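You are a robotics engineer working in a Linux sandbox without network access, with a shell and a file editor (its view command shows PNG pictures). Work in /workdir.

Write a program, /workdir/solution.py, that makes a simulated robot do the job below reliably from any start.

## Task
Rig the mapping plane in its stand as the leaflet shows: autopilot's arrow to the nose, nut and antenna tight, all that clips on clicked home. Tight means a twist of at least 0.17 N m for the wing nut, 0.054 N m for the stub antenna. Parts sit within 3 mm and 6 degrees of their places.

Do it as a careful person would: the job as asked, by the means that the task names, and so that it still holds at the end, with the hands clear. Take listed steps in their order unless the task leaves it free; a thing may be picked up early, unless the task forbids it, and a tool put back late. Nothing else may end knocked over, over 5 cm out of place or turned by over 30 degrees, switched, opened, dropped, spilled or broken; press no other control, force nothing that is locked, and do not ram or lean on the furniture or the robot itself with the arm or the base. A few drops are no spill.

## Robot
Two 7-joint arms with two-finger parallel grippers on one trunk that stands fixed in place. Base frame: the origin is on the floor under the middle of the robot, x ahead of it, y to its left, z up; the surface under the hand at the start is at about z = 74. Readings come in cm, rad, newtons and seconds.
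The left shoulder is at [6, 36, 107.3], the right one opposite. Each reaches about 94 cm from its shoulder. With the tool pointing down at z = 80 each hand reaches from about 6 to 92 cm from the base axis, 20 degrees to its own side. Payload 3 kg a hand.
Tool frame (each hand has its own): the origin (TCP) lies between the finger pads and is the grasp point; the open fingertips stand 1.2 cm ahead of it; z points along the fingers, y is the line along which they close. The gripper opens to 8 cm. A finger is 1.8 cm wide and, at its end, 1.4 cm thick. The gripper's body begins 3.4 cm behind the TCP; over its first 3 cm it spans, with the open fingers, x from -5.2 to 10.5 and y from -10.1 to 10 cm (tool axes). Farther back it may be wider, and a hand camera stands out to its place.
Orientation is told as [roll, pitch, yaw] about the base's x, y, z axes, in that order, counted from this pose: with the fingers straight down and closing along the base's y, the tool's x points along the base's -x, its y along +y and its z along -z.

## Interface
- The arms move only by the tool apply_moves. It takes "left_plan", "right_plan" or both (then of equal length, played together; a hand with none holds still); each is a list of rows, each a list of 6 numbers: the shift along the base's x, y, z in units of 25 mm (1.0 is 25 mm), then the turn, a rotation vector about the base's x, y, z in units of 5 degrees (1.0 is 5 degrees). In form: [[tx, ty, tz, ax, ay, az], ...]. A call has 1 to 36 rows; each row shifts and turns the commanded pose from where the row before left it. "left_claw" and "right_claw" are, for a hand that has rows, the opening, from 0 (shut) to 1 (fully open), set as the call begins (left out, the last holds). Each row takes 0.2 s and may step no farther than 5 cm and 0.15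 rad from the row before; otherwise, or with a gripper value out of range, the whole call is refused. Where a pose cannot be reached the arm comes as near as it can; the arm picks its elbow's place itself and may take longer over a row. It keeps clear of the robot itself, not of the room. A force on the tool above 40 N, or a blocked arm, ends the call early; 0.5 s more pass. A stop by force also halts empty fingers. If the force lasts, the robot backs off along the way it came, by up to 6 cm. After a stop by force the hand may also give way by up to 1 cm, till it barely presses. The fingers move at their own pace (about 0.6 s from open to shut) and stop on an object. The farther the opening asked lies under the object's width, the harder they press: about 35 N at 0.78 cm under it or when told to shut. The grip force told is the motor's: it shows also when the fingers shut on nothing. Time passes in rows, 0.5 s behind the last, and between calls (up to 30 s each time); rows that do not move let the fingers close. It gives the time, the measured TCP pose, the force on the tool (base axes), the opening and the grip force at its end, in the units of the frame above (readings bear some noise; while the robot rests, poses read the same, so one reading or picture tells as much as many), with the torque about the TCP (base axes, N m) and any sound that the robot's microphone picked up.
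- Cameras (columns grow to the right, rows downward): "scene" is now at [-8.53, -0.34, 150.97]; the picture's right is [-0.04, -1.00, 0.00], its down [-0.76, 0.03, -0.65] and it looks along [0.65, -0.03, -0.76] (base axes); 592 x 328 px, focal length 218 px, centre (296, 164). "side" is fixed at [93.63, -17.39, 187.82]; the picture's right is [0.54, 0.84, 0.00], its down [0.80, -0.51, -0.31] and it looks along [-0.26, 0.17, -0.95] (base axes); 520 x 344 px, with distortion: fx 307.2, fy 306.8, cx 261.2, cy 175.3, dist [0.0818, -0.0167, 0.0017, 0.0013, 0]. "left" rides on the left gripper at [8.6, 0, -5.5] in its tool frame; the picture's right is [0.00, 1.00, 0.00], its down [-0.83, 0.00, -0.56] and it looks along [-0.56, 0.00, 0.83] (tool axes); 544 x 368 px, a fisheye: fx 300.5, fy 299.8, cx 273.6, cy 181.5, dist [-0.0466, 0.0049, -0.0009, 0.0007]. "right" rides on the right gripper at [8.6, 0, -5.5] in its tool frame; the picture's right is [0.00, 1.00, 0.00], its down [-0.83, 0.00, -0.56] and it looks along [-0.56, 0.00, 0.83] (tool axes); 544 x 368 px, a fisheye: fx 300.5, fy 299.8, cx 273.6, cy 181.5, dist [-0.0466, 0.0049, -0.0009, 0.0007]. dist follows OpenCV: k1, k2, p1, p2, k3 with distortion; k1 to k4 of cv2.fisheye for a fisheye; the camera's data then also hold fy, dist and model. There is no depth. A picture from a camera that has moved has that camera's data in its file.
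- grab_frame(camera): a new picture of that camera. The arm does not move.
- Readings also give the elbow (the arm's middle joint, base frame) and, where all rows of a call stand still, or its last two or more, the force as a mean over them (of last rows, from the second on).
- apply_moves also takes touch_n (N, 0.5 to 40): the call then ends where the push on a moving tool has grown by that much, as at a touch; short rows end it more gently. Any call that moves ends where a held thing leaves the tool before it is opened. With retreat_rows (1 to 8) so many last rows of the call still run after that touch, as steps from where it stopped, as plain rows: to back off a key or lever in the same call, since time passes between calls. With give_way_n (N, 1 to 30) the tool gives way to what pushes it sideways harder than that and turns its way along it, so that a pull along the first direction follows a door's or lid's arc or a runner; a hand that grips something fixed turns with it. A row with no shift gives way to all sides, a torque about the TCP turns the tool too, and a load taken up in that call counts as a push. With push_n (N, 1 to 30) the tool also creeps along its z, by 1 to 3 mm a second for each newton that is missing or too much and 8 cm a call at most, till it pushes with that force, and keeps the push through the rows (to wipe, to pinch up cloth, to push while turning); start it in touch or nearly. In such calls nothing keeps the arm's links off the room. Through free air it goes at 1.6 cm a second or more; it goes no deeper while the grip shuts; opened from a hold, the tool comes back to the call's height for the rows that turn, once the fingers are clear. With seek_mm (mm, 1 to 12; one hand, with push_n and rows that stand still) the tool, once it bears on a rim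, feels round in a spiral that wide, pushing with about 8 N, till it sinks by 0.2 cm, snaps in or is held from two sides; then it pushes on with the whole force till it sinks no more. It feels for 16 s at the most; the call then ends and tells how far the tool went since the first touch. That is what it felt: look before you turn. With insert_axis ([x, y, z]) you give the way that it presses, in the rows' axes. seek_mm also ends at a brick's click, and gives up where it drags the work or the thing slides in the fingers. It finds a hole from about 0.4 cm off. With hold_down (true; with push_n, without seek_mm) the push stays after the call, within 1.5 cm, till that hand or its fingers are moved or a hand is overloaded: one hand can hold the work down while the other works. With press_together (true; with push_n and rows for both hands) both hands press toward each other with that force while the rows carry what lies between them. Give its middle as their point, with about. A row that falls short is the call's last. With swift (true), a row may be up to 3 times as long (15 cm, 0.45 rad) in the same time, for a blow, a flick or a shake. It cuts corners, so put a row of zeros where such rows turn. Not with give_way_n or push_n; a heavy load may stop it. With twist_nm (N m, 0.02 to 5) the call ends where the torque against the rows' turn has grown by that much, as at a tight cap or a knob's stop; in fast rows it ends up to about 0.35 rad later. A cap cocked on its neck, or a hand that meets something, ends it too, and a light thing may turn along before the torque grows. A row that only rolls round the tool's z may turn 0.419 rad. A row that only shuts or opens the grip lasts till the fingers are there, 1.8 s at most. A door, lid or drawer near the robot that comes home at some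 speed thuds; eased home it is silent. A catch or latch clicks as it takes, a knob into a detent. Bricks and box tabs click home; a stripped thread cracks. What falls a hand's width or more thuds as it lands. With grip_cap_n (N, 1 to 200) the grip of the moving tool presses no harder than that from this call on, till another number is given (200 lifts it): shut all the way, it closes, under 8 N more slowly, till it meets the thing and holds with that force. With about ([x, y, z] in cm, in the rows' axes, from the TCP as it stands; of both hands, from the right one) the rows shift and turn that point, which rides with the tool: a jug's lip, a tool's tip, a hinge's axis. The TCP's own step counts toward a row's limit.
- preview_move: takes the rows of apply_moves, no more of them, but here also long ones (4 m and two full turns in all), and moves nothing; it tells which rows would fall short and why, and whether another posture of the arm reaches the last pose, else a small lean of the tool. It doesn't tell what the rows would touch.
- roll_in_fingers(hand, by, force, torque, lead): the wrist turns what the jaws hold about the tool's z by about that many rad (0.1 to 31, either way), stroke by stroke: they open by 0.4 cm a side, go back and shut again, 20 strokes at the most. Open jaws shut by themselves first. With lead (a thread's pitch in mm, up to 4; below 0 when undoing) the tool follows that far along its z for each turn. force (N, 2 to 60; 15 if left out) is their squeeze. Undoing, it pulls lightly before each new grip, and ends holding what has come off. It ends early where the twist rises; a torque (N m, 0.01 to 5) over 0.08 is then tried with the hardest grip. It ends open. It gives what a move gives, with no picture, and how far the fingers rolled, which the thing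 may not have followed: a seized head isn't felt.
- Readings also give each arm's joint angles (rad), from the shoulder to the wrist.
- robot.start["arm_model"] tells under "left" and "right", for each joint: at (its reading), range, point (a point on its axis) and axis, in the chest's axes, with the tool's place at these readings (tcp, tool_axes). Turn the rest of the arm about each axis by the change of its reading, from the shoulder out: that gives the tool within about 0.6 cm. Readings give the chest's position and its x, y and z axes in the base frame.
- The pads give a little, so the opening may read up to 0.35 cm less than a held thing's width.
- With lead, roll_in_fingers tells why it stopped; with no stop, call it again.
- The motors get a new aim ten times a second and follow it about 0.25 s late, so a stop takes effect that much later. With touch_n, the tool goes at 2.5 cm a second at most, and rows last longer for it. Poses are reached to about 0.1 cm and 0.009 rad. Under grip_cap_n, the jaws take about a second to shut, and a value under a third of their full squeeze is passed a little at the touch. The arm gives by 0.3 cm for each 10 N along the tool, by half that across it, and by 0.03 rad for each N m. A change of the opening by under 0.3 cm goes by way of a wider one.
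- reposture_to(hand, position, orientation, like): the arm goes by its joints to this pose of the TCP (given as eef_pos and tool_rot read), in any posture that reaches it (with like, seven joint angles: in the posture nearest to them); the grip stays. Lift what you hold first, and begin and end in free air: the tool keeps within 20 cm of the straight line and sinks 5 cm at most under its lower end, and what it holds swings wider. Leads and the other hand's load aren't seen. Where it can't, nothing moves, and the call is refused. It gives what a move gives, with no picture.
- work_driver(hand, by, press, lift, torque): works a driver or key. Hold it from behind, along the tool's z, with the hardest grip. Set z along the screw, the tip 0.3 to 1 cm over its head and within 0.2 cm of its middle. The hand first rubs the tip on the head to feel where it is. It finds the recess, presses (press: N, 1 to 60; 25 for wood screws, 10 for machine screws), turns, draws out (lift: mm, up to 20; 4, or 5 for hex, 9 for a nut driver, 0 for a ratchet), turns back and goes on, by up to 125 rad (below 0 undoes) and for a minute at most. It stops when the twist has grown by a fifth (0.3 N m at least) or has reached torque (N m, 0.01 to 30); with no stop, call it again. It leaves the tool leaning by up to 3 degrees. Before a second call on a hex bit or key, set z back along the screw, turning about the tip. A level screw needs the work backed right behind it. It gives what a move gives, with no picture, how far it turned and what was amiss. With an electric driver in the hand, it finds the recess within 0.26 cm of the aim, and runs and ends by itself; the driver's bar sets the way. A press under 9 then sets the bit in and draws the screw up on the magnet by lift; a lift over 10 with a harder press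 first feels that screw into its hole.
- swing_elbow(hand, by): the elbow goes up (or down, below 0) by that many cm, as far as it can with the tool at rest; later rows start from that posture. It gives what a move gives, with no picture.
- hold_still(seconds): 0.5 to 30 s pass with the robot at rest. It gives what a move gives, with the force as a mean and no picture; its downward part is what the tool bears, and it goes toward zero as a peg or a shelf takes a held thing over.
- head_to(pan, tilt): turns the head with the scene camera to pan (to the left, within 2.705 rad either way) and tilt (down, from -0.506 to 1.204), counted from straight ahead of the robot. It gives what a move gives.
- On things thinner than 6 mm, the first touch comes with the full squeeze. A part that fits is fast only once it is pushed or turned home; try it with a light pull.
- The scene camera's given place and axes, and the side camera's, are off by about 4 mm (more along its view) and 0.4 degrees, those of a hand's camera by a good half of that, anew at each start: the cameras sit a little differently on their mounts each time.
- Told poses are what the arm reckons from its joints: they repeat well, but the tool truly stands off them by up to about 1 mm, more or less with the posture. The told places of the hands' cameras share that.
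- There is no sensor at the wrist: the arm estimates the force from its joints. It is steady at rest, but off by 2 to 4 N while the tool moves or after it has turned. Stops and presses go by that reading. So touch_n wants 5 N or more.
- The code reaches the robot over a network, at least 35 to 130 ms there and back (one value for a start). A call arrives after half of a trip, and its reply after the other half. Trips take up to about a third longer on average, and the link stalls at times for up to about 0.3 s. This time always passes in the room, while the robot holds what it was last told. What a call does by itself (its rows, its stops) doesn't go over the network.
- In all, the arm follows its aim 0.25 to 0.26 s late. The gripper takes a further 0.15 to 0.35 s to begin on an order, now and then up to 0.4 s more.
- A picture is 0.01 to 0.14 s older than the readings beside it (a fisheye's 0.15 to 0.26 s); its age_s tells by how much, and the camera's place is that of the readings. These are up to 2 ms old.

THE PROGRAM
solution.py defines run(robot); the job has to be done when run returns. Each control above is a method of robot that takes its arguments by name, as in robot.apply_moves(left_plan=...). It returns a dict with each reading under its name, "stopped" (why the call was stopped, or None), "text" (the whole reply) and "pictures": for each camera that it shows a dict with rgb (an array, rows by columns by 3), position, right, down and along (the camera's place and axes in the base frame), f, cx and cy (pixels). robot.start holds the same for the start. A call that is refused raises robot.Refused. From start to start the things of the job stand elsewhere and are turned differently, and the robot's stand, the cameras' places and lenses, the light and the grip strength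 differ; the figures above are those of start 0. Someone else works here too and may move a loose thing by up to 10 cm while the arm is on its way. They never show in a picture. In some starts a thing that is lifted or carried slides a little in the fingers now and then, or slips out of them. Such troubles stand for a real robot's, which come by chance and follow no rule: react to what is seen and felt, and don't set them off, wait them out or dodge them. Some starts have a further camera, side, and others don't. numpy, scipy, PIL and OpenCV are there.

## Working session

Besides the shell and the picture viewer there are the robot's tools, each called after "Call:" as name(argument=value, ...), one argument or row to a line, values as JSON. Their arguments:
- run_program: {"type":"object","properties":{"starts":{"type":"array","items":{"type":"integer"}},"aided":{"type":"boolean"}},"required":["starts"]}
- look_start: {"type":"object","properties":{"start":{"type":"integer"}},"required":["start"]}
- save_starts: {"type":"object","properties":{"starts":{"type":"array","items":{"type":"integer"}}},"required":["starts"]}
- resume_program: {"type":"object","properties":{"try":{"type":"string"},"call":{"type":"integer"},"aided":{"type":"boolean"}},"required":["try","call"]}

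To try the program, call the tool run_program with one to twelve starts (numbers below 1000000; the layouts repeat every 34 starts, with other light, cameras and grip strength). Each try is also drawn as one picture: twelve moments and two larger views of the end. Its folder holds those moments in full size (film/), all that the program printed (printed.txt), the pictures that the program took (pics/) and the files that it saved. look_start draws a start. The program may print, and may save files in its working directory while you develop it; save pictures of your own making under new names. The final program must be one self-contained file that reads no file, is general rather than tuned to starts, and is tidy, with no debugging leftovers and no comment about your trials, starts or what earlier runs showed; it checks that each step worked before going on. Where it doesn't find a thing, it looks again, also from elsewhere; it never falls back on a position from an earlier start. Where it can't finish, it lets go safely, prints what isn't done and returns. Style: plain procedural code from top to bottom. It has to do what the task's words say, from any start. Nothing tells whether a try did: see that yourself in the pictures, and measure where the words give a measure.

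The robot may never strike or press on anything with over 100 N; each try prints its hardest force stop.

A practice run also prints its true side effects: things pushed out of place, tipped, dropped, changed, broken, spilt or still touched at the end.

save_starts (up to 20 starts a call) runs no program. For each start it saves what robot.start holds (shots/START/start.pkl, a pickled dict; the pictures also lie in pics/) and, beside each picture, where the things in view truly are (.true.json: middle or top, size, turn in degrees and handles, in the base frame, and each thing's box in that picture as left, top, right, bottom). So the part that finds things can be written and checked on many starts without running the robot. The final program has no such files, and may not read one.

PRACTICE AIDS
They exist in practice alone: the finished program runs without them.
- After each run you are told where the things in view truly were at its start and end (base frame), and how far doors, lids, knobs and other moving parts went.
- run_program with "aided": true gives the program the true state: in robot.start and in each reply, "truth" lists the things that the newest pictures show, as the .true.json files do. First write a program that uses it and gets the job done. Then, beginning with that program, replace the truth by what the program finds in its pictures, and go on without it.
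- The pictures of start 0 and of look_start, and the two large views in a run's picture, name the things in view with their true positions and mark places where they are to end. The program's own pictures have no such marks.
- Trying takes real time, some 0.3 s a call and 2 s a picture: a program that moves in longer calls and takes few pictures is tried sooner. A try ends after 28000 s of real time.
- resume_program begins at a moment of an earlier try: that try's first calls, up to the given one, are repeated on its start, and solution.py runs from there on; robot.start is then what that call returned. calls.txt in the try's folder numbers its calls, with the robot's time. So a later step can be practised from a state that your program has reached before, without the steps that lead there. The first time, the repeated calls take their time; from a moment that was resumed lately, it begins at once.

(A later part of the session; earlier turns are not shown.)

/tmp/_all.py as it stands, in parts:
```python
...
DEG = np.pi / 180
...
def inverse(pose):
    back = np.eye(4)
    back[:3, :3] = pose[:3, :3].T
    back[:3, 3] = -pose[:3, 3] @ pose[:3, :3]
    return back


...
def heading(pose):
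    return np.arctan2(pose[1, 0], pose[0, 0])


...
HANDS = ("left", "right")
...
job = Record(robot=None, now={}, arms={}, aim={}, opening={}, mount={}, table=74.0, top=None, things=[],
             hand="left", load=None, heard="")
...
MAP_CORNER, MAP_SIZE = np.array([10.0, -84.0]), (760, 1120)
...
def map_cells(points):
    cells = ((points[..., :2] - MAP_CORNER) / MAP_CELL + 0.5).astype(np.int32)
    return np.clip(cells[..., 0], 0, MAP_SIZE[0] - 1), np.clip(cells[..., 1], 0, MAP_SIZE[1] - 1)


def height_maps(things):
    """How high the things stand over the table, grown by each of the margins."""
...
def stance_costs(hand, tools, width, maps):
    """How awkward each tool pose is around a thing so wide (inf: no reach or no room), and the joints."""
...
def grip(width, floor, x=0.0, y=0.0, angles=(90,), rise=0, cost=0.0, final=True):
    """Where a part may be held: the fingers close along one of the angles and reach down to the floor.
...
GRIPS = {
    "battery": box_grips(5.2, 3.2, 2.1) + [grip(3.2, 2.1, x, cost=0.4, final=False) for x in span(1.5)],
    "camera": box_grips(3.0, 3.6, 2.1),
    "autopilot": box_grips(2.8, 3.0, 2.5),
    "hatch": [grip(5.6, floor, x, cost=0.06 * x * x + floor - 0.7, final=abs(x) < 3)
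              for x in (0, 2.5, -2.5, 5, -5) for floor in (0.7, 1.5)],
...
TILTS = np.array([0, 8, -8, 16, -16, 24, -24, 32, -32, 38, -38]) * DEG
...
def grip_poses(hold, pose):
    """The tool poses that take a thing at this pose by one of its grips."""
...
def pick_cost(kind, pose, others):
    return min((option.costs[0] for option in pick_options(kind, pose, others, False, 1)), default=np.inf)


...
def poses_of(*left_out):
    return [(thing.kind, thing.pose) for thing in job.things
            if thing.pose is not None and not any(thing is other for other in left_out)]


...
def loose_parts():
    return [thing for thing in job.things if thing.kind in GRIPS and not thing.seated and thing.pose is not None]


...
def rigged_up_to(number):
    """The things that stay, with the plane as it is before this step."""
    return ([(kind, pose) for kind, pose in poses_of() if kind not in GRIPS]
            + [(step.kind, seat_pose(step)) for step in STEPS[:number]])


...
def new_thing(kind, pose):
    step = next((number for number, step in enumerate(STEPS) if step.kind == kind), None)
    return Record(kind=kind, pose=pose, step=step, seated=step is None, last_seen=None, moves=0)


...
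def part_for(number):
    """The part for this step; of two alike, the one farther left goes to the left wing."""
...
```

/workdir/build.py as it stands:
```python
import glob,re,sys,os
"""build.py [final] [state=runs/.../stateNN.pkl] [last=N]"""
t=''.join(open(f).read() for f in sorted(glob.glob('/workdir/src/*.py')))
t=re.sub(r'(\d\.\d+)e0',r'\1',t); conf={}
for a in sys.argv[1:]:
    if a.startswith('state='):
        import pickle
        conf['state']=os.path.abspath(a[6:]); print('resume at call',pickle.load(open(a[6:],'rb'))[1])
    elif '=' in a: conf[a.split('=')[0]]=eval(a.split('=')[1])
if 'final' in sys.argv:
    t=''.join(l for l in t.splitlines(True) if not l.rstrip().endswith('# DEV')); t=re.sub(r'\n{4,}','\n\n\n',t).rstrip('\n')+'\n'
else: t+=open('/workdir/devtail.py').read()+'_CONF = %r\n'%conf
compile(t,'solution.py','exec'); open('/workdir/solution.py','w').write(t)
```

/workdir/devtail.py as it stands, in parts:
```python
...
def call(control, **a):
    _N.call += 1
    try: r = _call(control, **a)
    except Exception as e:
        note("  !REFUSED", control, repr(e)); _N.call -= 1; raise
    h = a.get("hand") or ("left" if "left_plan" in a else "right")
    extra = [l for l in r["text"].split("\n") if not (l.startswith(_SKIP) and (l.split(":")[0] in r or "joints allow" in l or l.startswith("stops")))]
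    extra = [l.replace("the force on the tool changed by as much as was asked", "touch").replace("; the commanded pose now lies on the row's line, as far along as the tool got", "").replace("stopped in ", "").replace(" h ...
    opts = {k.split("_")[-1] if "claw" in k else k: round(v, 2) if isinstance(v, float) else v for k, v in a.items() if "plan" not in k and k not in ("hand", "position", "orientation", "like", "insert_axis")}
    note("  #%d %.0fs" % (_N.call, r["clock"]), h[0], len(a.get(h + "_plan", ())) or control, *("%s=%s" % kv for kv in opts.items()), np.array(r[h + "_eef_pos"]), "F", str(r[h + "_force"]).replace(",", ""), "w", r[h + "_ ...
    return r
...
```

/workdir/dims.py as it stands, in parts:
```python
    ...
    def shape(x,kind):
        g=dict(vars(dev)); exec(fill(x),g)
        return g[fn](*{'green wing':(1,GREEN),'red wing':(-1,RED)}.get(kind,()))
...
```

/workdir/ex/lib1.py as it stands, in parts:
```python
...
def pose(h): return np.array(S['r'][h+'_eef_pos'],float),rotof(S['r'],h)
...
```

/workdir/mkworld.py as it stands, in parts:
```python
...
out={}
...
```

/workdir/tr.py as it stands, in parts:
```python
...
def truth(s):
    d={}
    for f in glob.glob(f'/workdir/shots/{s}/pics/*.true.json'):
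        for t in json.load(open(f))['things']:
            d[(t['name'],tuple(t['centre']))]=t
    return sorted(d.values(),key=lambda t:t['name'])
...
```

```bash
cd /workdir; cat dev.py ed.py mkworld.py; cat > dbg1.py <<'E'
from sim import *
def setup(s):
    W=WW[s]
    job.things=[new_thing(*w) for w in W]; job.top=np.zeros(MAP_SIZE,bool); F=W[0][1]
    a,b=map_cells(np.array([[F[0,3]-30,F[1,3]-66],[F[0,3]+45,F[1,3]+66]])); job.top[a[0]:a[1],b[0]:b[1]]=1
    for n in {t.step for t in loose_parts()}: part_for(n)
    return F
if __name__=='__main__':
  for s in sorted(WW):
    F=setup(s); out=[]
    for p in loose_parts():
        c=pick_cost(p.kind,p.pose,rigged_up_to(0))
        if c>3:
            L=inverse(F)@p.pose
            out.append('%s %.1f (%.1f,%.1f,%.0f°)'%(p.kind,c,L[0,3],L[1,3],heading(L)/DEG))
    print(s,F[:2,3].round(),out,flush=True)
E
time python dbg1.py
```

```text
import os
os.environ['OPENBLAS_NUM_THREADS']='1'
import glob,pickle,re,sys,time,numpy as np,cv2
from meas import stack,frame,gam
np.set_printoptions(precision=3,suppress=True,linewidth=170)
def source(upto='99'):
    return ''.join(open(f).read() for f in sorted(glob.glob('/workdir/src/*.py')) if os.path.basename(f)[:2]<=upto)
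open('/tmp/_all.py','w').write(source()); exec(compile(source(),'/tmp/_all.py','exec'))
def tool_of(st,h):
    T=np.eye(4); T[:3,:3]=Rotation.from_euler('xyz',st[h+'_tool_rot']).as_matrix()@np.diag([-1.,1,-1]); T[:3,3]=st[h+'_eef_pos']; return T
def mkview(c,mount=None):
    h=c['hand']; T=tool_of(c['state'],h)
    v=Record(image=c['rgb'],tool=T,pose=T@(MOUNT if mount is None else mount[h]),lens=[float(x) for x in (c['f'],c['fy'],c['cx'],c['cy'],*c['dist'])],fingers=finger_poses(c['state'][h+'_gripper_width']),hand=h,state=c['state'],tag=c.get('tag'),load=[])
    v.table=table_colour(v.image)
    return v
def loadviews(path,mount=None): return [mkview(c,mount) for c in pickle.load(open(glob.glob(f'/workdir/runs/{path}*/shots.pkl')[0],'rb'))]
def overlay(view,items,size=400,others=(),box=None,g=0.7,pad=12):
    cs=[c for c in (edge_cues(view,k,p,others,3) for k,p in items) if c]
    if not cs and box is None: return np.zeros((10,10,3),np.uint8)
    if box is None:
        px=np.vstack([c.pixels for c in cs]); x0,y0=np.maximum(px.min(0)-pad,0).astype(int); x1,y1=np.minimum(px.max(0)+pad,[544,368]).astype(int)
    else: x0,y0,x1,y1=box
    sc=size/max(x1-x0,(y1-y0)); im=cv2.resize(gam(view.image[y0:y1,x0:x1],g),None,fx=sc,fy=sc,interpolation=cv2.INTER_CUBIC)
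    for c in cs:
        ok=(c.strength*(abs(c.offsets)<1)).max(1)>.3
        for p,o in zip(c.pixels,ok):
            x,y=np.round((p-[x0,y0]+.5)*sc-.5).astype(int)
            if 0<=y<im.shape[0]-1 and 0<=x<im.shape[1]-1: im[y:y+1+(sc>1.3),x:x+1+(sc>1.3)]=(0,255,0) if o else (255,0,255)
    return im
KIND={'autopilot':'autopilot','bay hatch':'hatch','gps puck':'gps','green-banded wing':'green wing','red-banded wing':'red wing','mapping camera':'camera','motor pod':'pod','plane battery':'battery','stub antenna':'antenna','tail fin':'fin','tailplane':'tailplane','wing clamp':'clamp','wing nut':'nut','wing servo':'servo','winglet':'winglet'}
def true_things(s):
    from tr import truth
    out=[]
    for t in truth(s%34):
        k=KIND[t['name']]; p=frame(*t['centre'],t['yaw']+90)@shift(*-MODELS[k].middle)
        if t['tilt']==0: p[2,3]=t['foot_top_z'][0]
        out.append((k,p,t['tilt']))
    return out
def note(*a): print(*a)
def rundir(name): return sorted(glob.glob(f'/workdir/runs/{name}*') if '_' not in name else glob.glob(f'/workdir/runs/{name}'))[0]
def runviews(name):
    d=rundir(name); out={}
    with open(d+'/views.pkl','rb') as f:
        while True:
            try: v=Record(**pickle.load(f))
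            except EOFError: break
            out[v.number]=v
    S=sorted(glob.glob(d+'/state*.pkl')); mount=pickle.load(open(S[0],'rb'))[0]['mount'] if S else {h:MOUNT for h in HANDS}
    job.mount=mount
    class L(dict):
        def __getitem__(s,k):
            v=dict.__getitem__(s,k)
            if v.image is None: v.image=np.ascontiguousarray(cv2.imread(d+'/v%03d.png'%k)[:,:,::-1]); v.pose=v.tool@mount[v.hand]
            return v
    return L(out)
def loadstate(name,k): vars(job).update(pickle.load(open(rundir(name)+'/state%02d.pkl'%k,'rb'))[0])
"""rep(file, name, text): replace a top-level function; sub(file, old, new): replace a unique string"""
import glob,re
def path(f): return glob.glob(f'/workdir/src/{f}*.py')[0]
def rep(new):
    new=new.strip('\n'); fn=re.match(r'def (\w+)',new).group(1)
    for p in sorted(glob.glob('/workdir/src/*.py')):
        t=open(p).read(); m=re.search(r'^def '+fn+r'\(',t,re.M)
        if m:
            b=t.find('\n\n\n',m.start()); b=len(t.rstrip('\n')) if b<0 else b
            open(p,'w').write(t[:m.start()]+new+t[b:]); return
    raise KeyError(fn)
def drop(fn):
    for p in sorted(glob.glob('/workdir/src/*.py')):
        t=open(p).read(); m=re.search(r'^def '+fn+r'\(',t,re.M)
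        if m:
            b=t.find('\n\n\n',m.start())
            open(p,'w').write(t[:m.start()]+t[b+3:] if b>=0 else t[:m.start()].rstrip('\n')+'\n'); return
    raise KeyError(fn)
def sub(old,new,n=1):
    hits=[p for p in sorted(glob.glob('/workdir/src/*.py')) if old in open(p).read()]
    assert sum(open(p).read().count(old) for p in hits)==n or (n==0 and hits),(old,hits,sum(open(p).read().count(old) for p in hits))
    for p in hits:
        t=open(p).read(); open(p,'w').write(t.replace(old,new))
from dev import *
import dev
out={}
for s in range(34):
    st=pickle.load(open(f'shots/{s}/start.pkl','rb')); T=true_things(s)
    V=[mkview(dict(st['pictures'][h],hand=h,state=st)) for h in HANDS]
    for v in V: v.pose=v.tool@fit_mount([v],MOUNT)
    vol=paint_volume(V,(20,-72),(104,72),74); vol.top[:]=1; W=[]
    f=find(V,vol,'fuselage',1,[]) or find(V,vol,'stand',1,[])
    if not f: print(s,'no fuselage',DEBUG); continue
    W=[('fuselage',f[0]),('stand',f[0])]; strike_out(vol,'stand',f[0]); miss=[]
    for k,n in KIT:
        ps=[p for kk,p,t in T if kk==k]
        if len(ps)<n:
            ps+=[p for p in find(V,vol,k,n,W) if all(length(p[:2,3]-q[:2,3])>2 for q in ps)][:n-len(ps)]
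        if k=='leaflet' and not ps: ps=[f[0]@shift(23)]
        for p in ps: strike_out(vol,k,p)
        W+=[(k,p) for p in ps]; miss+=[k]*(n-len(ps))
    out[s]=W; L=inverse(f[0])@W[2][1]
    print(s,f[0][:2,3].round(),round(heading(f[0])/DEG),L[:2,3].round(),round(heading(L)/DEG),*miss,end=' | ')
pickle.dump(out,open('worlds.pkl','wb'))
0 [61. 10.] []
1 [61. -5.] []
2 [65. -5.] ['servo inf (5.4,-6.6,-141°)']
3 [55.  0.] ['servo inf (-5.1,10.3,152°)']
4 [60. -0.] ['hatch 4.0 (17.7,17.2,89°)', 'clamp inf (30.8,32.0,-6°)']
5 [51.  5.] ['winglet inf (15.4,-9.7,25°)']
6 [60. -0.] ['servo 3.6 (3.4,18.8,-126°)']
7 [65. -5.] []
8 [61. -5.] []
9 [55. 10.] ['tailplane inf (29.2,-30.0,-94°)', 'clamp 3.6 (7.2,11.7,-23°)']
10 [50.  5.] []
11 [61. -5.] ['tailplane inf (19.5,-17.5,-4°)', 'pod 4.1 (-4.7,-25.3,-110°)', 'clamp inf (10.8,-8.6,-5°)']
12 [61.  5.] ['winglet inf (16.9,-6.2,2°)']
13 [61. -0.] ['clamp inf (-5.7,11.8,-83°)']
14 [55. -5.] ['tailplane inf (18.7,-22.9,5°)', 'clamp 3.2 (30.5,26.8,30°)', 'battery 4.0 (-5.9,-10.0,-37°)']
15 [55. 10.] ['tailplane inf (34.1,-26.5,112°)', 'pod inf (-4.0,-11.5,145°)', 'battery inf (5.2,8.9,-173°)', 'winglet inf (17.6,-10.5,-1°)', 'servo inf (21.3,10.4,176°)']
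16 [65. -5.] ['clamp 3.6 (13.2,7.7,-7°)', 'autopilot inf (5.3,6.5,80°)']
17 [71. -0.] ['tailplane inf (19.5,-18.5,-6°)', 'nut inf (17.1,6.6,-31°)', 'servo inf (4.7,8.8,-125°)']
18 [70. -0.] ['tailplane inf (18.2,-21.7,-2°)']
19 [61.  5.] ['clamp inf (7.2,8.4,109°)']
20 [71. -5.] ['tailplane inf (20.4,-32.3,-1°)', 'clamp 3.2 (17.0,20.9,69°)']
21 [61. -5.] ['tailplane inf (20.6,-20.3,-1°)', 'clamp 4.2 (29.4,29.9,84°)']
22 [55.  0.] ['winglet inf (15.2,-7.1,5°)']
23 [65. 10.] ['fin inf (26.9,-28.6,-108°)']
24 [60. 15.] ['tailplane inf (18.0,-24.6,3°)', 'winglet inf (18.7,-10.0,2°)', 'servo inf (-6.8,11.0,-92°)']
25 [61. -5.] []
26 [60. -5.] ['battery inf (-11.1,10.5,147°)', 'servo 4.7 (7.9,8.4,1°)']
27 [70. -0.] ['tailplane inf (22.0,-38.1,-145°)', 'clamp inf (10.3,-8.9,167°)']
28 [65. -5.] ['tailplane inf (19.3,-16.8,-176°)', 'servo inf (-11.0,6.7,-15°)']
29 [60. -5.] ['battery inf (-4.9,9.7,-92°)', 'winglet inf (15.0,-7.4,17°)']
30 [61. -5.] ['clamp 3.2 (-12.2,10.8,-158°)', 'winglet inf (6.6,-8.4,5°)', 'servo inf (-13.7,-4.8,-164°)']
31 [51.  5.] ['hatch 4.5 (32.5,25.4,17°)', 'camera 3.9 (-12.8,9.1,-136°)', 'winglet inf (18.9,-10.2,18°)']
32 [61. 10.] []
33 [60. -0.] ['tailplane inf (19.1,-15.1,19°)', 'clamp 3.2 (28.4,28.0,69°)']
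real	1m8.653s
user	1m7.896s
sys	0m0.416s
```

```bash
cd /workdir; cat > dbg2.py <<'E'
from dbg1 import *
cases=[(2,'servo'),(3,'servo'),(5,'winglet'),(11,'clamp'),(12,'winglet'),(13,'clamp'),(15,'pod'),(15,'battery'),(15,'winglet'),(15,'servo'),(16,'autopilot'),(17,'nut'),(17,'servo'),(19,'clamp'),(22,'winglet'),(23,'fin'),(24,'winglet'),(24,'servo'),(26,'battery'),(27,'clamp'),(28,'servo'),(29,'battery'),(29,'winglet'),(30,'winglet'),(30,'servo'),(31,'winglet'),(4,'clamp'),(17,'tailplane'),(18,'tailplane'),(20,'tailplane'),(27,'tailplane')]
def worst(s,k):
    F=setup(s); ps=[p for p in loose_parts() if p.kind==k]
    return F,max(ps,key=lambda p:pick_cost(p.kind,p.pose,rigged_up_to(0)))
if __name__=='__main__':
  ims=[]
  for s,k in cases:
    F,p=worst(s,k); maps=height_maps(rigged_up_to(0)); g=GRIPS[k][-1 if k in('winglet','fin') else 0]
    res={}
    for rise in (0,10,-10,20,-20):
        row=''
        for a in range(0,180,10):
            h=grip(g.width,g.floor,*g.point[:2],angles=[a],rise=rise); tools=grip_poses(h,p.pose)
            c=np.min([stance_costs(hand,tools,g.width,maps)[0] for hand in HANDS],0)
            row+='.' if c.min()==np.inf else str(int(np.abs(np.tile(TILTS,2)[c<np.inf]).min()/DEG/7.5))
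        res[rise]=row
    print(s,k,res,flush=True)
    hm=height_maps(poses_of())[0]; i,j=map_cells(p.pose[:3,3]); c=cv2.applyColorMap(np.clip(hm*2.5,0,255).astype(np.uint8),cv2.COLORMAP_TURBO)
    c=cv2.getRectSubPix(c,(190,190),(int(j),int(i)))[::-1,::-1,::-1].copy(); cv2.putText(c,f'{s} {k}',(2,12),0,.45,(255,255,255)); ims.append(c)
  ims+=[ims[0]*0]*(-len(ims)%8)
  cv2.imwrite('v/a.png',np.vstack([np.hstack([np.pad(i,((1,1),(1,1),(0,0))) for i in ims[r:r+8]]) for r in range(0,len(ims),8)])[:,:,::-1])
E
time python dbg2.py
```

```text
2 servo {0: '..................', 10: '..................', -10: '..................', 20: '............2.....', -20: '..................'}
3 servo {0: '.....543..........', 10: '.....545..........', -10: '.....5432113......', 20: '2.....4...........', -20: '.......322113.....'}
5 winglet {0: '000002....00000000', 10: '210013.....5210000', -10: '00000000000013....', 20: '..202.......521000', -20: '0000000000024.....'}
11 clamp {0: '...325............', 10: '1.423.............', -10: '...313..........20', 20: '00013.............', -20: '...310000010010000'}
12 winglet {0: '.211111.......1112', 10: '....2...........30', -10: '0000000000111123..', 20: '................42', -20: '000000000001124...'}
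13 clamp {0: '............225...', 10: '...........221211.', -10: '..........3224....', 20: '..........32110000', -20: '00012.....3135....'}
15 pod {0: '................23', 10: '..............3223', -10: '.................3', 20: '............222...', -20: '.................4'}
15 battery {0: '............44....', 10: '.............4....', -10: '...........334....', 20: '.............535..', -20: '.1001....01234....'}
15 winglet {0: '000000000..2000000', 10: '....00001...420000', -10: '000000000000000023', 20: '.....000.....31000', -20: '0000000000000014..'}
15 servo {0: '....523...00013...', 10: '...21.....101.....', -10: '......31110000023.', 20: '00001.....1.......', -20: '.......20000000000'}
16 autopilot {0: '..................', 10: '..................', -10: '..........112.....', 20: '..224.............', -20: '.........11111....'}
17 nut {0: '..................', 10: '..................', -10: '..................', 20: '..................', -20: '....34............'}
17 servo {0: '..................', 10: '..................', -10: '.......44.........', 20: '..................', -20: '......33..........'}
19 clamp {0: '...44.............', 10: '..534.............', -10: '...54.............', 20: '10134.............', -20: '...531..0002.....2'}
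22 winglet {0: '.2100013....10012.', 10: '....101........520', -10: '000000000000013...', 20: '................31', -20: '00000000000013....'}
23 fin {0: '44333445.........4', 10: '3333445...........', -10: '544333334......543', 20: '233445............', -20: '.5433322222...2222'}
24 winglet {0: '....11111..41123..', 10: '.....111.....31000', -10: '000000111122334...', 20: '.....411.....41000', -20: '00000011122234....'}
24 servo {0: '..........53213...', 10: '..........53213322', -10: '2.........5323....', 20: '...........32.4322', -20: '21000.23...324....'}
26 battery {0: '.02.52112..0000...', 10: '00222213..........', -10: '....52100000000112', 20: '00000013..........', -20: '....52100000000000'}
27 clamp {0: '..................', 10: '...521...........2', -10: '..................', 20: '...521000000011233', -20: '..................'}
28 servo {0: '..................', 10: '..................', -10: '.1.55.............', 20: '.....3.0000000..42', -20: '2113..............'}
29 battery {0: '..................', 10: '...............222', -10: '4.................', 20: '..............3221', -20: '13...112..........'}
29 winglet {0: '000002......000000', 10: '00001.........5200', -10: '000000000000000000', 20: '...............310', -20: '00000000000000112.'}
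30 winglet {0: '00003.112.....2000', 10: '0003............11', -10: '..4310000000101000', 20: '0024..............', -20: '..5310000000000000'}
30 servo {0: '..................', 10: '..................', -10: '..................', 20: '..................', -20: '..................'}
31 winglet {0: '320000002.20012...', 10: '..310001...4200000', -10: '00000000000025....', 20: '...4100....5200000', -20: '0000000000025.....'}
4 clamp {0: '.....443..........', 10: '.......433........', -10: '....333...........', 20: '.......54332221110', -20: '0011113...........'}
17 tailplane {0: '.......44333344...', 10: '........543333334.', -10: '.....433333344....', 20: '.........443322221', -20: '1..11122233345....'}
18 tailplane {0: '.....43322222334..', 10: '......44332222222.', -10: '...322222222334...', 20: '.......54322211000', -20: '00000011122334....'}
20 tailplane {0: '....54333333345...', 10: '.....54433322233..', -10: '...3322233344.....', 20: '......543322211100', -20: '0001112223345.....'}
27 tailplane {0: '..5444444.........', 10: '54333344..........', -10: '...54433334.......', 20: '22233345..........', -20: '....543332222....2'}
real	0m51.158s
user	0m50.985s
sys	0m0.120s
```

View /workdir/v/a.png

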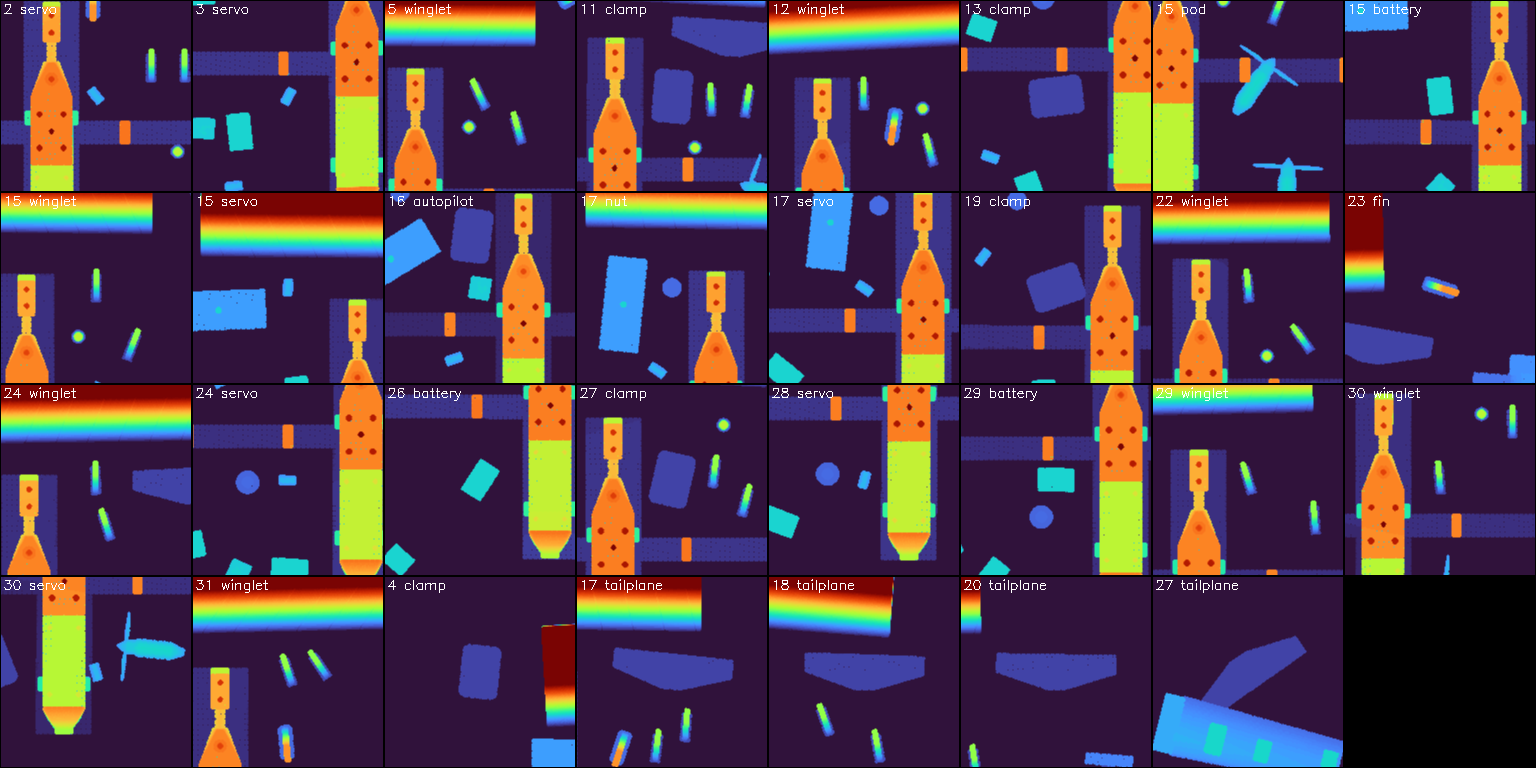

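```bash
cd /workdir; cat tr.py; python - <<'E'
from tr import truth
for s,k in ((15,'pod'),(30,'servo'),(28,'servo'),(2,'servo'),(29,'battery'),(16,'autopilot'),(17,'nut'),(17,'servo'),(3,'servo'),(24,'servo'),(15,'battery')):
    print(s,k,len(truth(s)),[(t['centre'],t['yaw'],t['tilt']) for t in truth(s) if k in t['name']])
E
ls runs runs/007_start0 runs/007_start0/film; ls shots/0 shots/0/pics
```

```text
import json,glob,pickle
def truth(s):
    d={}
    for f in glob.glob(f'/workdir/shots/{s}/pics/*.true.json'):
        for t in json.load(open(f))['things']:
            d[(t['name'],tuple(t['centre']))]=t
    return sorted(d.values(),key=lambda t:t['name'])
if __name__=='__main__':
    names={}
    for s in range(34):
        T=truth(s)
        st=pickle.load(open(f'shots/{s}/start.pkl','rb'))
        print(s,len(T),list(st['pictures']),st['left_eef_pos'],st['right_eef_pos'],st['pictures']['left']['f'],st['pictures']['left']['rgb'].shape,st['pictures']['left'].get('model'),st['pictures']['scene']['rgb'].shape,st['pictures']['scene']['f'],st['chest position'])
        for t in T: names.setdefault(t['name'],[]).append((s,t))
    for n,l in names.items():
        print(n,set(tuple(t['size']) for s,t in l),set(k for s,t in l for k in t))
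        print('   ',' '.join(f"{s}:({t['centre'][0]:.0f},{t['centre'][1]:.0f},{t['centre'][2]:.1f}|{t['yaw']:.0f},{t['tilt']})" for s,t in l if s<12))
15 pod 16 [([52.9, -2.5, 75.7], 55.0, 1), ([37.0, -7.3, 75.7], 87.0, 0)]
30 servo 16 [([47.0, -9.9, 75.4], 106.0, 0), ([37.2, 20.3, 75.4], 100.0, 0)]
28 servo 16 [([69.8, 25.1, 75.4], -120.0, 0), ([54.4, 1.6, 75.4], -105.0, 0)]
2 servo 16 [([70.8, -11.8, 75.4], 129.0, 0), ([57.8, 44.1, 75.4], -16.0, 0)]
29 battery 16 [([55.5, 4.8, 75.7], 178.0, 0)]
16 autopilot 16 [([70.7, 1.5, 75.6], -10.0, 0)]
17 nut 16 [([87.6, 6.6, 74.7], -121.0, 0)]
17 servo 16 [([75.2, 8.8, 75.4], 145.0, 0), ([57.7, 11.4, 75.4], -151.0, 0)]
3 servo 16 [([50.3, 10.3, 75.4], 62.0, 0), ([36.8, 18.5, 75.4], 8.0, 0)]
24 servo 16 [([53.6, 26.0, 75.4], 178.0, 0), ([48.9, 41.9, 75.4], -113.0, 0)]
15 battery 16 [([60.7, 18.9, 75.7], 97.0, 0)]
runs:
003_start0
004_start0
005_start0
006_start1
006_start2
006_start3
006_start4
007_start0
007_start3

runs/007_start0:
calls.txt
film
film.png
log.txt
pics
printed.txt
solution.py
state00.pkl
state01.pkl
state02.pkl
state03.pkl
state04.pkl
state05.pkl
state06.pkl
state07.pkl
state08.pkl
state09.pkl
state10.pkl
state11.pkl
state12.pkl
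state13.pkl
state14.pkl
state15.pkl
state16.pkl
state17.pkl
v001.png
v002.png
v003.png
v004.png
v005.png
v006.png
v007.png
v008.png
v009.png
v010.png
v011.png
v012.png
v013.png
v014.png
v015.png
v016.png
v017.png
v018.png
v019.png
v020.png
v021.png
v022.png
v023.png
v024.png
v025.png
v026.png
v027.png
v028.png
v029.png
v030.png
v031.png
v032.png
v033.png
v034.png
v035.png
v036.png
v037.png
v038.png
v039.png
v040.png
v041.png
v042.png
v043.png
v044.png
v045.png
v046.png
v047.png
v048.png
v049.png
v050.png
v051.png
v052.png
v053.png
v054.png
v055.png
v056.png
v057.png
v058.png
v059.png
v060.png
v061.png
v062.png
v063.png
v064.png
v065.png
v066.png
v067.png
v068.png
v069.png
v070.png
v071.png
v072.png
v073.png
v074.png
v075.png
v076.png
v077.png
v078.png
v079.png
v080.png
v081.png
v082.png
v083.png
v084.png
v085.png
v086.png
v087.png
v088.png
v089.png
v090.png
views.pkl

runs/007_start0/film:
00_0s.png
01_29s.png
02_56s.png
03_73s.png
04_99s.png
05_125s.png
06_158s.png
07_200s.png
08_252s.png
09_355s.png
10_508s.png
11_617s.png
shots/0:
pics
start.pkl

shots/0/pics:
000_left.json
000_left.png
000_left.true.json
000_right.json
000_right.png
000_right.true.json
000_scene.json
000_scene.png
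000_scene.true.json
000_side.json
000_side.png
000_side.true.json
```

```bash
cd /workdir; python - <<'E'
import cv2,numpy as np
ims=[cv2.imread(f'shots/{s}/pics/000_scene.png') for s in (30,15,17,2)]
print([i.shape for i in ims])
ims=[cv2.resize(i[int(i.shape[0]*.15):int(i.shape[0]*.85),int(i.shape[1]*.22):int(i.shape[1]*.78)],(760,520),interpolation=cv2.INTER_CUBIC) for i in ims]
cv2.imwrite('v/a.png',np.vstack([np.hstack(ims[:2]),np.hstack(ims[2:])]))
E
python build.py
```

```text
[(328, 592, 3), (328, 592, 3), (328, 592, 3), (328, 592, 3)]
```

View /workdir/v/a.png

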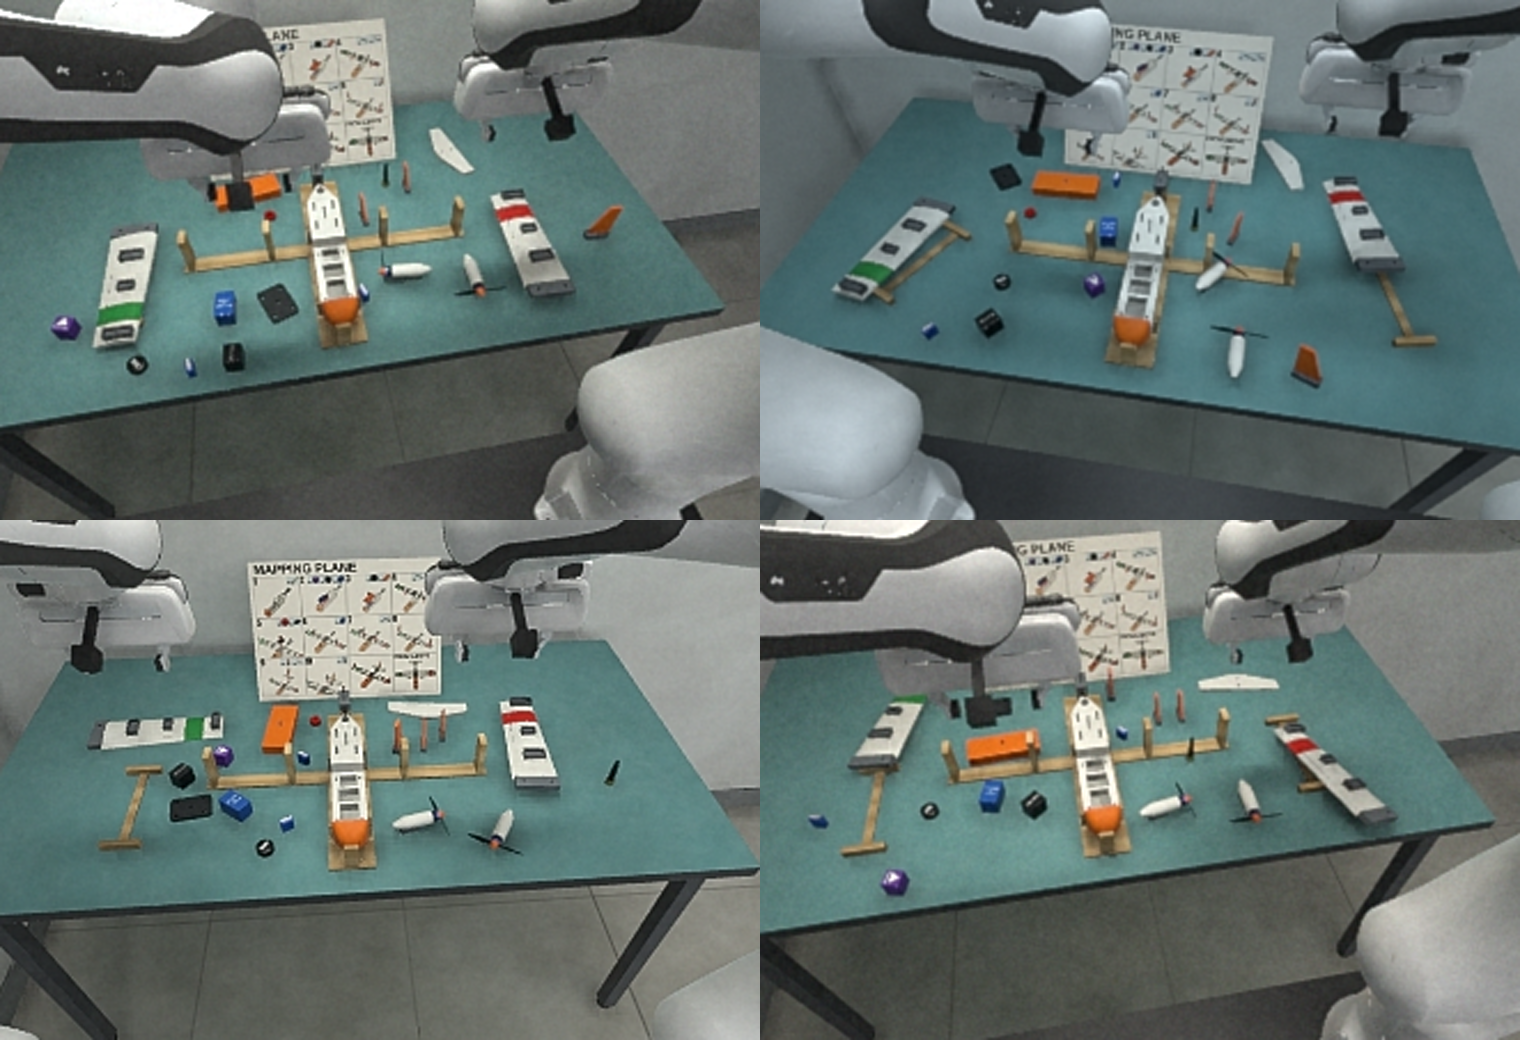

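```bash
cd /workdir; python - <<'E'
t=open('devtail.py').read()
t=t.replace('''"w", r[h + "_gripper_width"],''','''"w", r[h + "_gripper_width"], "T", r[h + "_wrist_torque"][2],''')
open('devtail.py','w').write(t)
E
python build.py
```

```text
(no output)
```

Call:
run_program(
  starts=[0,1,4,7,25,32],
)

```text
start 0: the program ran to its end; ended at 1025 s after 461 calls; force stops 0; side effects: none; picture: runs/008_start0/film.png
truly, at the start (base frame, cm): plane battery middle [50.7, 21.3, 75.7], turned -116.0 degrees; mapping camera middle [47.4, 30.6, 75.7], turned -39.0 degrees; autopilot middle [38.3, 31.4, 75.6], turned 179.0 degrees; red-banded wing middle [55.5, -41.6, 75.9], turned -162.0 degrees; wing servo middle [63.1, 43.6, 75.4], turned 111.0 degrees; green-banded wing middle [71.9, 51.0, 76.2], turned -1.0 degrees; wing servo middle [70.4, 32.7, 75.4], turned -147.0 degrees; wing clamp middle [81.4, 44.6, 74.4], turned -145.0 degrees; tailplane middle [87.2, -25.7, 74.4], turned 38.0 degrees; bay hatch middle [72.7, 22.3, 75.6], turned -95.0 degrees; gps puck middle [42.0, 36.6, 74.7], turned 3.0 degrees; wing nut middle [77.0, 30.2, 74.8], turned -60.0 degrees; tail fin middle [52.3, -2.6, 78.1], turned -97.0 degrees; stub antenna middle [52.4, 1.3, 77.0], turned 23.0 degrees; motor pod middle [40.0, -2.9, 75.7], turned 35.0 degrees; motor pod middle [45.7, -18.6, 75.7], turned -140.0 degrees
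truly, at the end (base frame, cm): plane battery middle [44.8, 10.0, 80.1], turned -90.0 degrees; mapping camera middle [49.6, 10.1, 80.1], turned -90.0 degrees; autopilot middle [53.1, 10.0, 80.0], turned -90.0 degrees; red-banded wing middle [60.5, -4.2, 83.7], turned -90.0 degrees; wing servo middle [59.9, 26.5, 85.3], turned 90.0 degrees; green-banded wing middle [60.5, 24.3, 83.7], turned -90.0 degrees; wing servo middle [59.9, -6.4, 85.3], turned 91.0 degrees; wing clamp middle [60.4, 10.0, 84.2], turned -90.0 degrees; tailplane middle [76.4, 9.9, 82.4], turned -90.0 degrees; bay hatch middle [48.4, 10.0, 81.9], turned -90.0 degrees; gps puck middle [48.4, 10.0, 83.4], turned -6.0 degrees; wing nut middle [60.4, 10.0, 85.3], turned -91.0 degrees; tail fin middle [76.7, 10.0, 86.9], turned -90.0 degrees; stub antenna middle [68.2, 10.0, 85.8], turned 58.0 degrees; motor pod middle [58.1, 19.3, 85.6], turned -90.0 degrees; motor pod middle [58.1, 0.8, 85.6], turned -90.0 degrees

start 1: the program ran to its end; ended at 1137 s after 518 calls; force stops 0; side effects: none; picture: runs/008_start1/film.png
truly, at the start (base frame, cm): plane battery middle [39.5, 27.8, 75.7], turned 30.0 degrees; mapping camera middle [52.4, 20.3, 75.7], turned -76.0 degrees; autopilot middle [44.2, 6.8, 75.6], turned 10.0 degrees; red-banded wing middle [61.4, -56.2, 76.3], turned -123.0 degrees; wing servo middle [69.4, 10.6, 75.4], turned 124.0 degrees; green-banded wing middle [79.6, 41.1, 76.1], turned -169.0 degrees; wing servo middle [49.5, 29.8, 75.4], turned -97.0 degrees; wing clamp middle [79.3, 11.5, 74.4], turned 171.0 degrees; tailplane middle [78.3, -30.8, 74.4], turned -86.0 degrees; bay hatch middle [69.1, 21.8, 75.6], turned 15.0 degrees; gps puck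 middle [48.6, 12.6, 74.7], turned -85.0 degrees; wing nut middle [69.8, 5.0, 74.7], turned 76.0 degrees; tail fin middle [61.1, -34.9, 78.1], turned -78.0 degrees; stub antenna middle [65.4, -14.3, 77.0], turned -149.0 degrees; motor pod middle [40.5, -16.3, 75.7], turned 54.0 degrees; motor pod middle [42.0, -35.3, 75.7], turned -86.0 degrees
truly, at the end (base frame, cm): plane battery middle [44.8, -5.0, 80.1], turned 90.0 degrees; mapping camera middle [49.6, -5.1, 80.2], turned 18.0 degrees; autopilot middle [53.2, -5.0, 80.0], turned -90.0 degrees; red-banded wing middle [60.5, -19.3, 83.7], turned -90.0 degrees; wing servo middle [59.8, -21.5, 85.3], turned 90.0 degrees; green-banded wing middle [60.6, 9.2, 83.7], turned -90.0 degrees; wing servo middle [60.0, 11.4, 85.3], turned -90.0 degrees; wing clamp middle [60.5, -5.0, 84.2], turned 90.0 degrees; tailplane middle [76.6, -5.1, 82.4], turned -90.0 degrees; bay hatch middle [48.5, -5.0, 81.9], turned -90.0 degrees; gps puck middle [48.5, -5.0, 83.4], turned -109.0 degrees; wing nut middle [60.5, -5.0, 85.3], turned 22.0 degrees; tail fin middle [76.8, -5.1, 86.9], turned -90.0 degrees; motor pod middle [58.2, 4.2, 85.6], turned -90.0 degrees; motor pod middle [58.1, -14.2, 85.6], turned -90.0 degrees; winglet middle [60.4, 21.6, 86.7], turned -90.0 degrees

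start 4: the program ran to its end; ended at 1088 s after 498 calls; force stops 0; side effects: none; picture: runs/008_start4/film.png
truly, at the start (base frame, cm): plane battery middle [41.9, 16.4, 75.7], turned -50.0 degrees; mapping camera middle [38.6, 9.0, 75.7], turned -29.0 degrees; autopilot middle [45.6, 26.8, 75.6], turned -82.0 degrees; red-banded wing middle [61.1, -48.1, 75.5], turned 89.0 degrees; wing servo middle [39.9, 29.9, 75.4], turned 77.0 degrees; green-banded wing middle [44.6, 43.8, 76.7], turned -8.0 degrees; wing servo middle [38.4, 24.9, 75.4], turned 21.0 degrees; wing clamp middle [91.3, 31.8, 74.4], turned -96.0 degrees; tailplane middle [79.6, -38.3, 74.4], turned -57.0 degrees; bay hatch middle [78.2, 17.0, 75.6], turned -1.0 degrees; gps puck middle [49.2, 14.3, 74.7], turned -119.0 degrees; wing nut middle [68.4, 10.7, 74.7], turned 90.0 degrees; tail fin middle [52.2, -10.0, 78.1], turned 165.0 degrees; stub antenna middle [67.3, -7.3, 77.0], turned 149.0 degrees; motor pod middle [42.7, -11.3, 75.7], turned -94.0 degrees; motor pod middle [46.2, -29.6, 75.7], turned 41.0 degrees
truly, at the end (base frame, cm): plane battery middle [44.8, 0.0, 80.1], turned -90.0 degrees; mapping camera middle [49.6, 0.0, 80.1], turned -90.0 degrees; autopilot middle [53.2, 0.0, 80.0], turned -90.0 degrees; red-banded wing middle [60.5, -14.3, 83.7], turned -90.0 degrees; wing servo middle [59.8, 16.5, 85.3], turned 91.0 degrees; green-banded wing middle [60.4, 14.3, 83.7], turned -90.0 degrees; wing servo middle [59.9, -16.5, 85.3], turned -90.0 degrees; wing clamp middle [60.5, 0.0, 84.2], turned -89.0 degrees; tailplane middle [76.5, 0.0, 82.4], turned -90.0 degrees; bay hatch middle [48.5, 0.0, 81.9], turned -90.0 degrees; gps puck middle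 [48.5, 0.0, 83.4], turned -145.0 degrees; wing nut middle [60.5, 0.0, 85.3], turned 7.0 degrees; tail fin middle [76.7, -0.1, 86.9], turned -90.0 degrees; stub antenna middle [68.3, 0.0, 85.8], turned 155.0 degrees; motor pod middle [58.1, 9.2, 85.6], turned -90.0 degrees; motor pod middle [58.2, -9.2, 85.6], turned -90.0 degrees

start 7: the program ran to its end; ended at 1418 s after 680 calls; force stops 0; side effects: none; picture: runs/008_start7/film.png
truly, at the start (base frame, cm): plane battery middle [47.9, 8.4, 75.7], turned -165.0 degrees; mapping camera middle [71.5, 5.7, 75.7], turned 76.0 degrees; autopilot middle [55.4, 14.8, 75.6], turned 164.0 degrees; red-banded wing middle [65.0, -50.6, 76.7], turned 141.0 degrees; wing servo middle [76.3, 6.4, 75.4], turned 92.0 degrees; green-banded wing middle [57.6, 36.1, 76.6], turned -106.0 degrees; wing servo middle [49.9, -13.2, 75.4], turned -106.0 degrees; wing clamp middle [76.4, 16.4, 74.4], turned 128.0 degrees; tailplane middle [89.0, -33.5, 74.4], turned 29.0 degrees; bay hatch middle [90.8, 31.3, 75.6], turned 133.0 degrees; wing nut middle [57.0, 5.2, 74.7], turned 3.0 degrees; tail fin middle [78.0, -14.0, 78.1], turned -27.0 degrees; stub antenna middle [47.5, -31.4, 77.0], turned -19.0 degrees; motor pod middle [59.9, -19.3, 75.7], turned -103.0 degrees; motor pod middle [44.5, -21.8, 75.7], turned 105.0 degrees; winglet middle [72.7, -21.2, 76.7], turned -114.0 degrees
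truly, at the end (base frame, cm): plane battery middle [49.8, -5.0, 80.1], turned 90.0 degrees; mapping camera middle [54.6, -4.9, 80.1], turned 90.0 degrees; red-banded wing middle [65.5, -19.2, 83.7], turned -90.0 degrees; wing servo middle [65.0, 11.5, 85.3], turned 90.0 degrees; green-banded wing middle [65.5, 9.2, 83.7], turned -90.0 degrees; wing servo middle [64.9, -21.5, 85.3], turned -90.0 degrees; wing clamp middle [65.5, -5.0, 84.2], turned 90.0 degrees; tailplane middle [81.5, -5.0, 82.4], turned -90.0 degrees; bay hatch middle [53.6, -5.0, 81.9], turned 90.0 degrees; gps puck middle [53.6, -5.0, 83.4], turned -100.0 degrees; wing nut middle [65.6, -5.0, 85.3], turned -74.0 degrees; tail fin middle [81.8, -5.0, 86.9], turned -90.0 degrees; stub antenna middle [73.4, -5.0, 85.8], turned -54.0 degrees; motor pod middle [63.2, 4.2, 85.6], turned -90.0 degrees; motor pod middle [63.1, -14.2, 85.6], turned -90.0 degrees; winglet middle [65.3, 21.6, 86.7], turned -90.0 degrees

start 25: the program ran to its end; ended at 957 s after 465 calls; force stops 0; side effects: none; picture: runs/008_start25/film.png
truly, at the start (base frame, cm): plane battery middle [53.9, 9.0, 75.7], turned 103.0 degrees; mapping camera middle [66.8, 30.0, 75.7], turned -47.0 degrees; autopilot middle [43.0, 4.8, 75.6], turned -10.0 degrees; red-banded wing middle [48.9, -55.6, 76.4], turned -17.0 degrees; wing servo middle [44.9, 11.2, 75.4], turned -169.0 degrees; green-banded wing middle [45.6, 43.0, 76.4], turned -24.0 degrees; wing servo middle [53.0, 17.6, 75.4], turned 130.0 degrees; wing clamp middle [52.6, 24.1, 74.4], turned -97.0 degrees; tailplane middle [80.4, -41.4, 74.4], turned 159.0 degrees; bay hatch middle [79.7, 27.2, 75.6], turned 133.0 degrees; gps puck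 middle [69.2, 9.6, 74.7], turned 164.0 degrees; wing nut middle [70.1, 2.8, 74.7], turned 77.0 degrees; tail fin middle [60.2, -38.9, 78.1], turned 111.0 degrees; stub antenna middle [63.1, -31.5, 77.0], turned 17.0 degrees; motor pod middle [46.3, -16.3, 75.7], turned 159.0 degrees; motor pod middle [45.8, -33.8, 75.7], turned 36.0 degrees
truly, at the end (base frame, cm): plane battery middle [44.7, -5.0, 80.1], turned -90.0 degrees; mapping camera middle [49.6, -5.0, 80.1], turned -90.0 degrees; autopilot middle [53.1, -5.0, 80.0], turned -90.0 degrees; red-banded wing middle [60.6, -19.3, 83.7], turned -90.0 degrees; wing servo middle [59.9, -21.6, 85.3], turned 90.0 degrees; green-banded wing middle [60.6, 9.2, 83.7], turned -90.0 degrees; wing servo middle [60.0, 11.4, 85.3], turned 90.0 degrees; wing clamp middle [60.5, -5.0, 84.2], turned 90.0 degrees; tailplane middle [76.5, -5.1, 82.4], turned -90.0 degrees; bay hatch middle [48.5, -5.0, 81.9], turned 90.0 degrees; gps puck middle [48.5, -5.0, 83.4], turned 126.0 degrees; wing nut middle [60.5, -5.0, 85.3], turned 44.0 degrees; tail fin middle [76.7, -5.1, 86.9], turned -90.0 degrees; stub antenna middle [68.3, -5.1, 85.8], turned 68.0 degrees; motor pod middle [58.2, 4.1, 85.6], turned -89.0 degrees; motor pod middle [58.2, -14.3, 85.6], turned -90.0 degrees

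start 32: the program ran to its end; ended at 1186 s after 544 calls; force stops 0; side effects: none; picture: runs/008_start32/film.png
truly, at the start (base frame, cm): plane battery middle [51.5, 27.5, 75.7], turned 82.0 degrees; mapping camera middle [46.2, 36.8, 75.7], turned 114.0 degrees; autopilot middle [46.6, 17.2, 75.6], turned 91.0 degrees; red-banded wing middle [72.1, -35.2, 76.1], turned -33.0 degrees; wing servo middle [71.8, 20.7, 75.4], turned -22.0 degrees; green-banded wing middle [60.6, 53.9, 76.6], turned -175.0 degrees; wing servo middle [36.9, 35.4, 75.4], turned 156.0 degrees; wing clamp middle [80.2, 27.8, 74.4], turned -16.0 degrees; tailplane middle [79.0, -17.2, 74.4], turned 1.0 degrees; bay hatch middle [66.5, 31.8, 75.6], turned 16.0 degrees; gps puck middle [41.3, 22.5, 74.7], turned 143.0 degrees; wing nut middle [63.6, 43.3, 74.7], turned 70.0 degrees; tail fin middle [54.0, 1.5, 78.1], turned 153.0 degrees; stub antenna middle [70.8, -0.3, 77.0], turned 72.0 degrees; motor pod middle [42.6, -0.9, 75.7], turned -94.0 degrees; motor pod middle [46.3, -15.7, 75.7], turned -7.0 degrees
truly, at the end (base frame, cm): plane battery middle [44.8, 10.0, 80.1], turned 90.0 degrees; autopilot middle [53.2, 10.0, 80.0], turned -90.0 degrees; red-banded wing middle [60.5, -4.3, 83.7], turned -90.0 degrees; wing servo middle [59.9, 26.4, 85.3], turned -90.0 degrees; green-banded wing middle [60.5, 24.2, 83.7], turned -90.0 degrees; wing servo middle [59.9, -6.5, 85.3], turned 90.0 degrees; wing clamp middle [60.5, 10.0, 84.2], turned -90.0 degrees; tailplane middle [76.5, 9.9, 82.4], turned -90.0 degrees; bay hatch middle [48.5, 10.0, 81.9], turned 90.0 degrees; gps puck middle [48.5, 10.0, 83.4], turned 126.0 degrees; wing nut middle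 [60.5, 10.0, 85.3], turned -35.0 degrees; tail fin middle [76.7, 9.9, 86.9], turned -90.0 degrees; stub antenna middle [68.3, 9.9, 85.8], turned 103.0 degrees; motor pod middle [58.2, 19.2, 85.6], turned -91.0 degrees; motor pod middle [58.1, 0.8, 85.6], turned -90.0 degrees; winglet middle [60.4, 36.5, 86.7], turned -91.0 degrees
```

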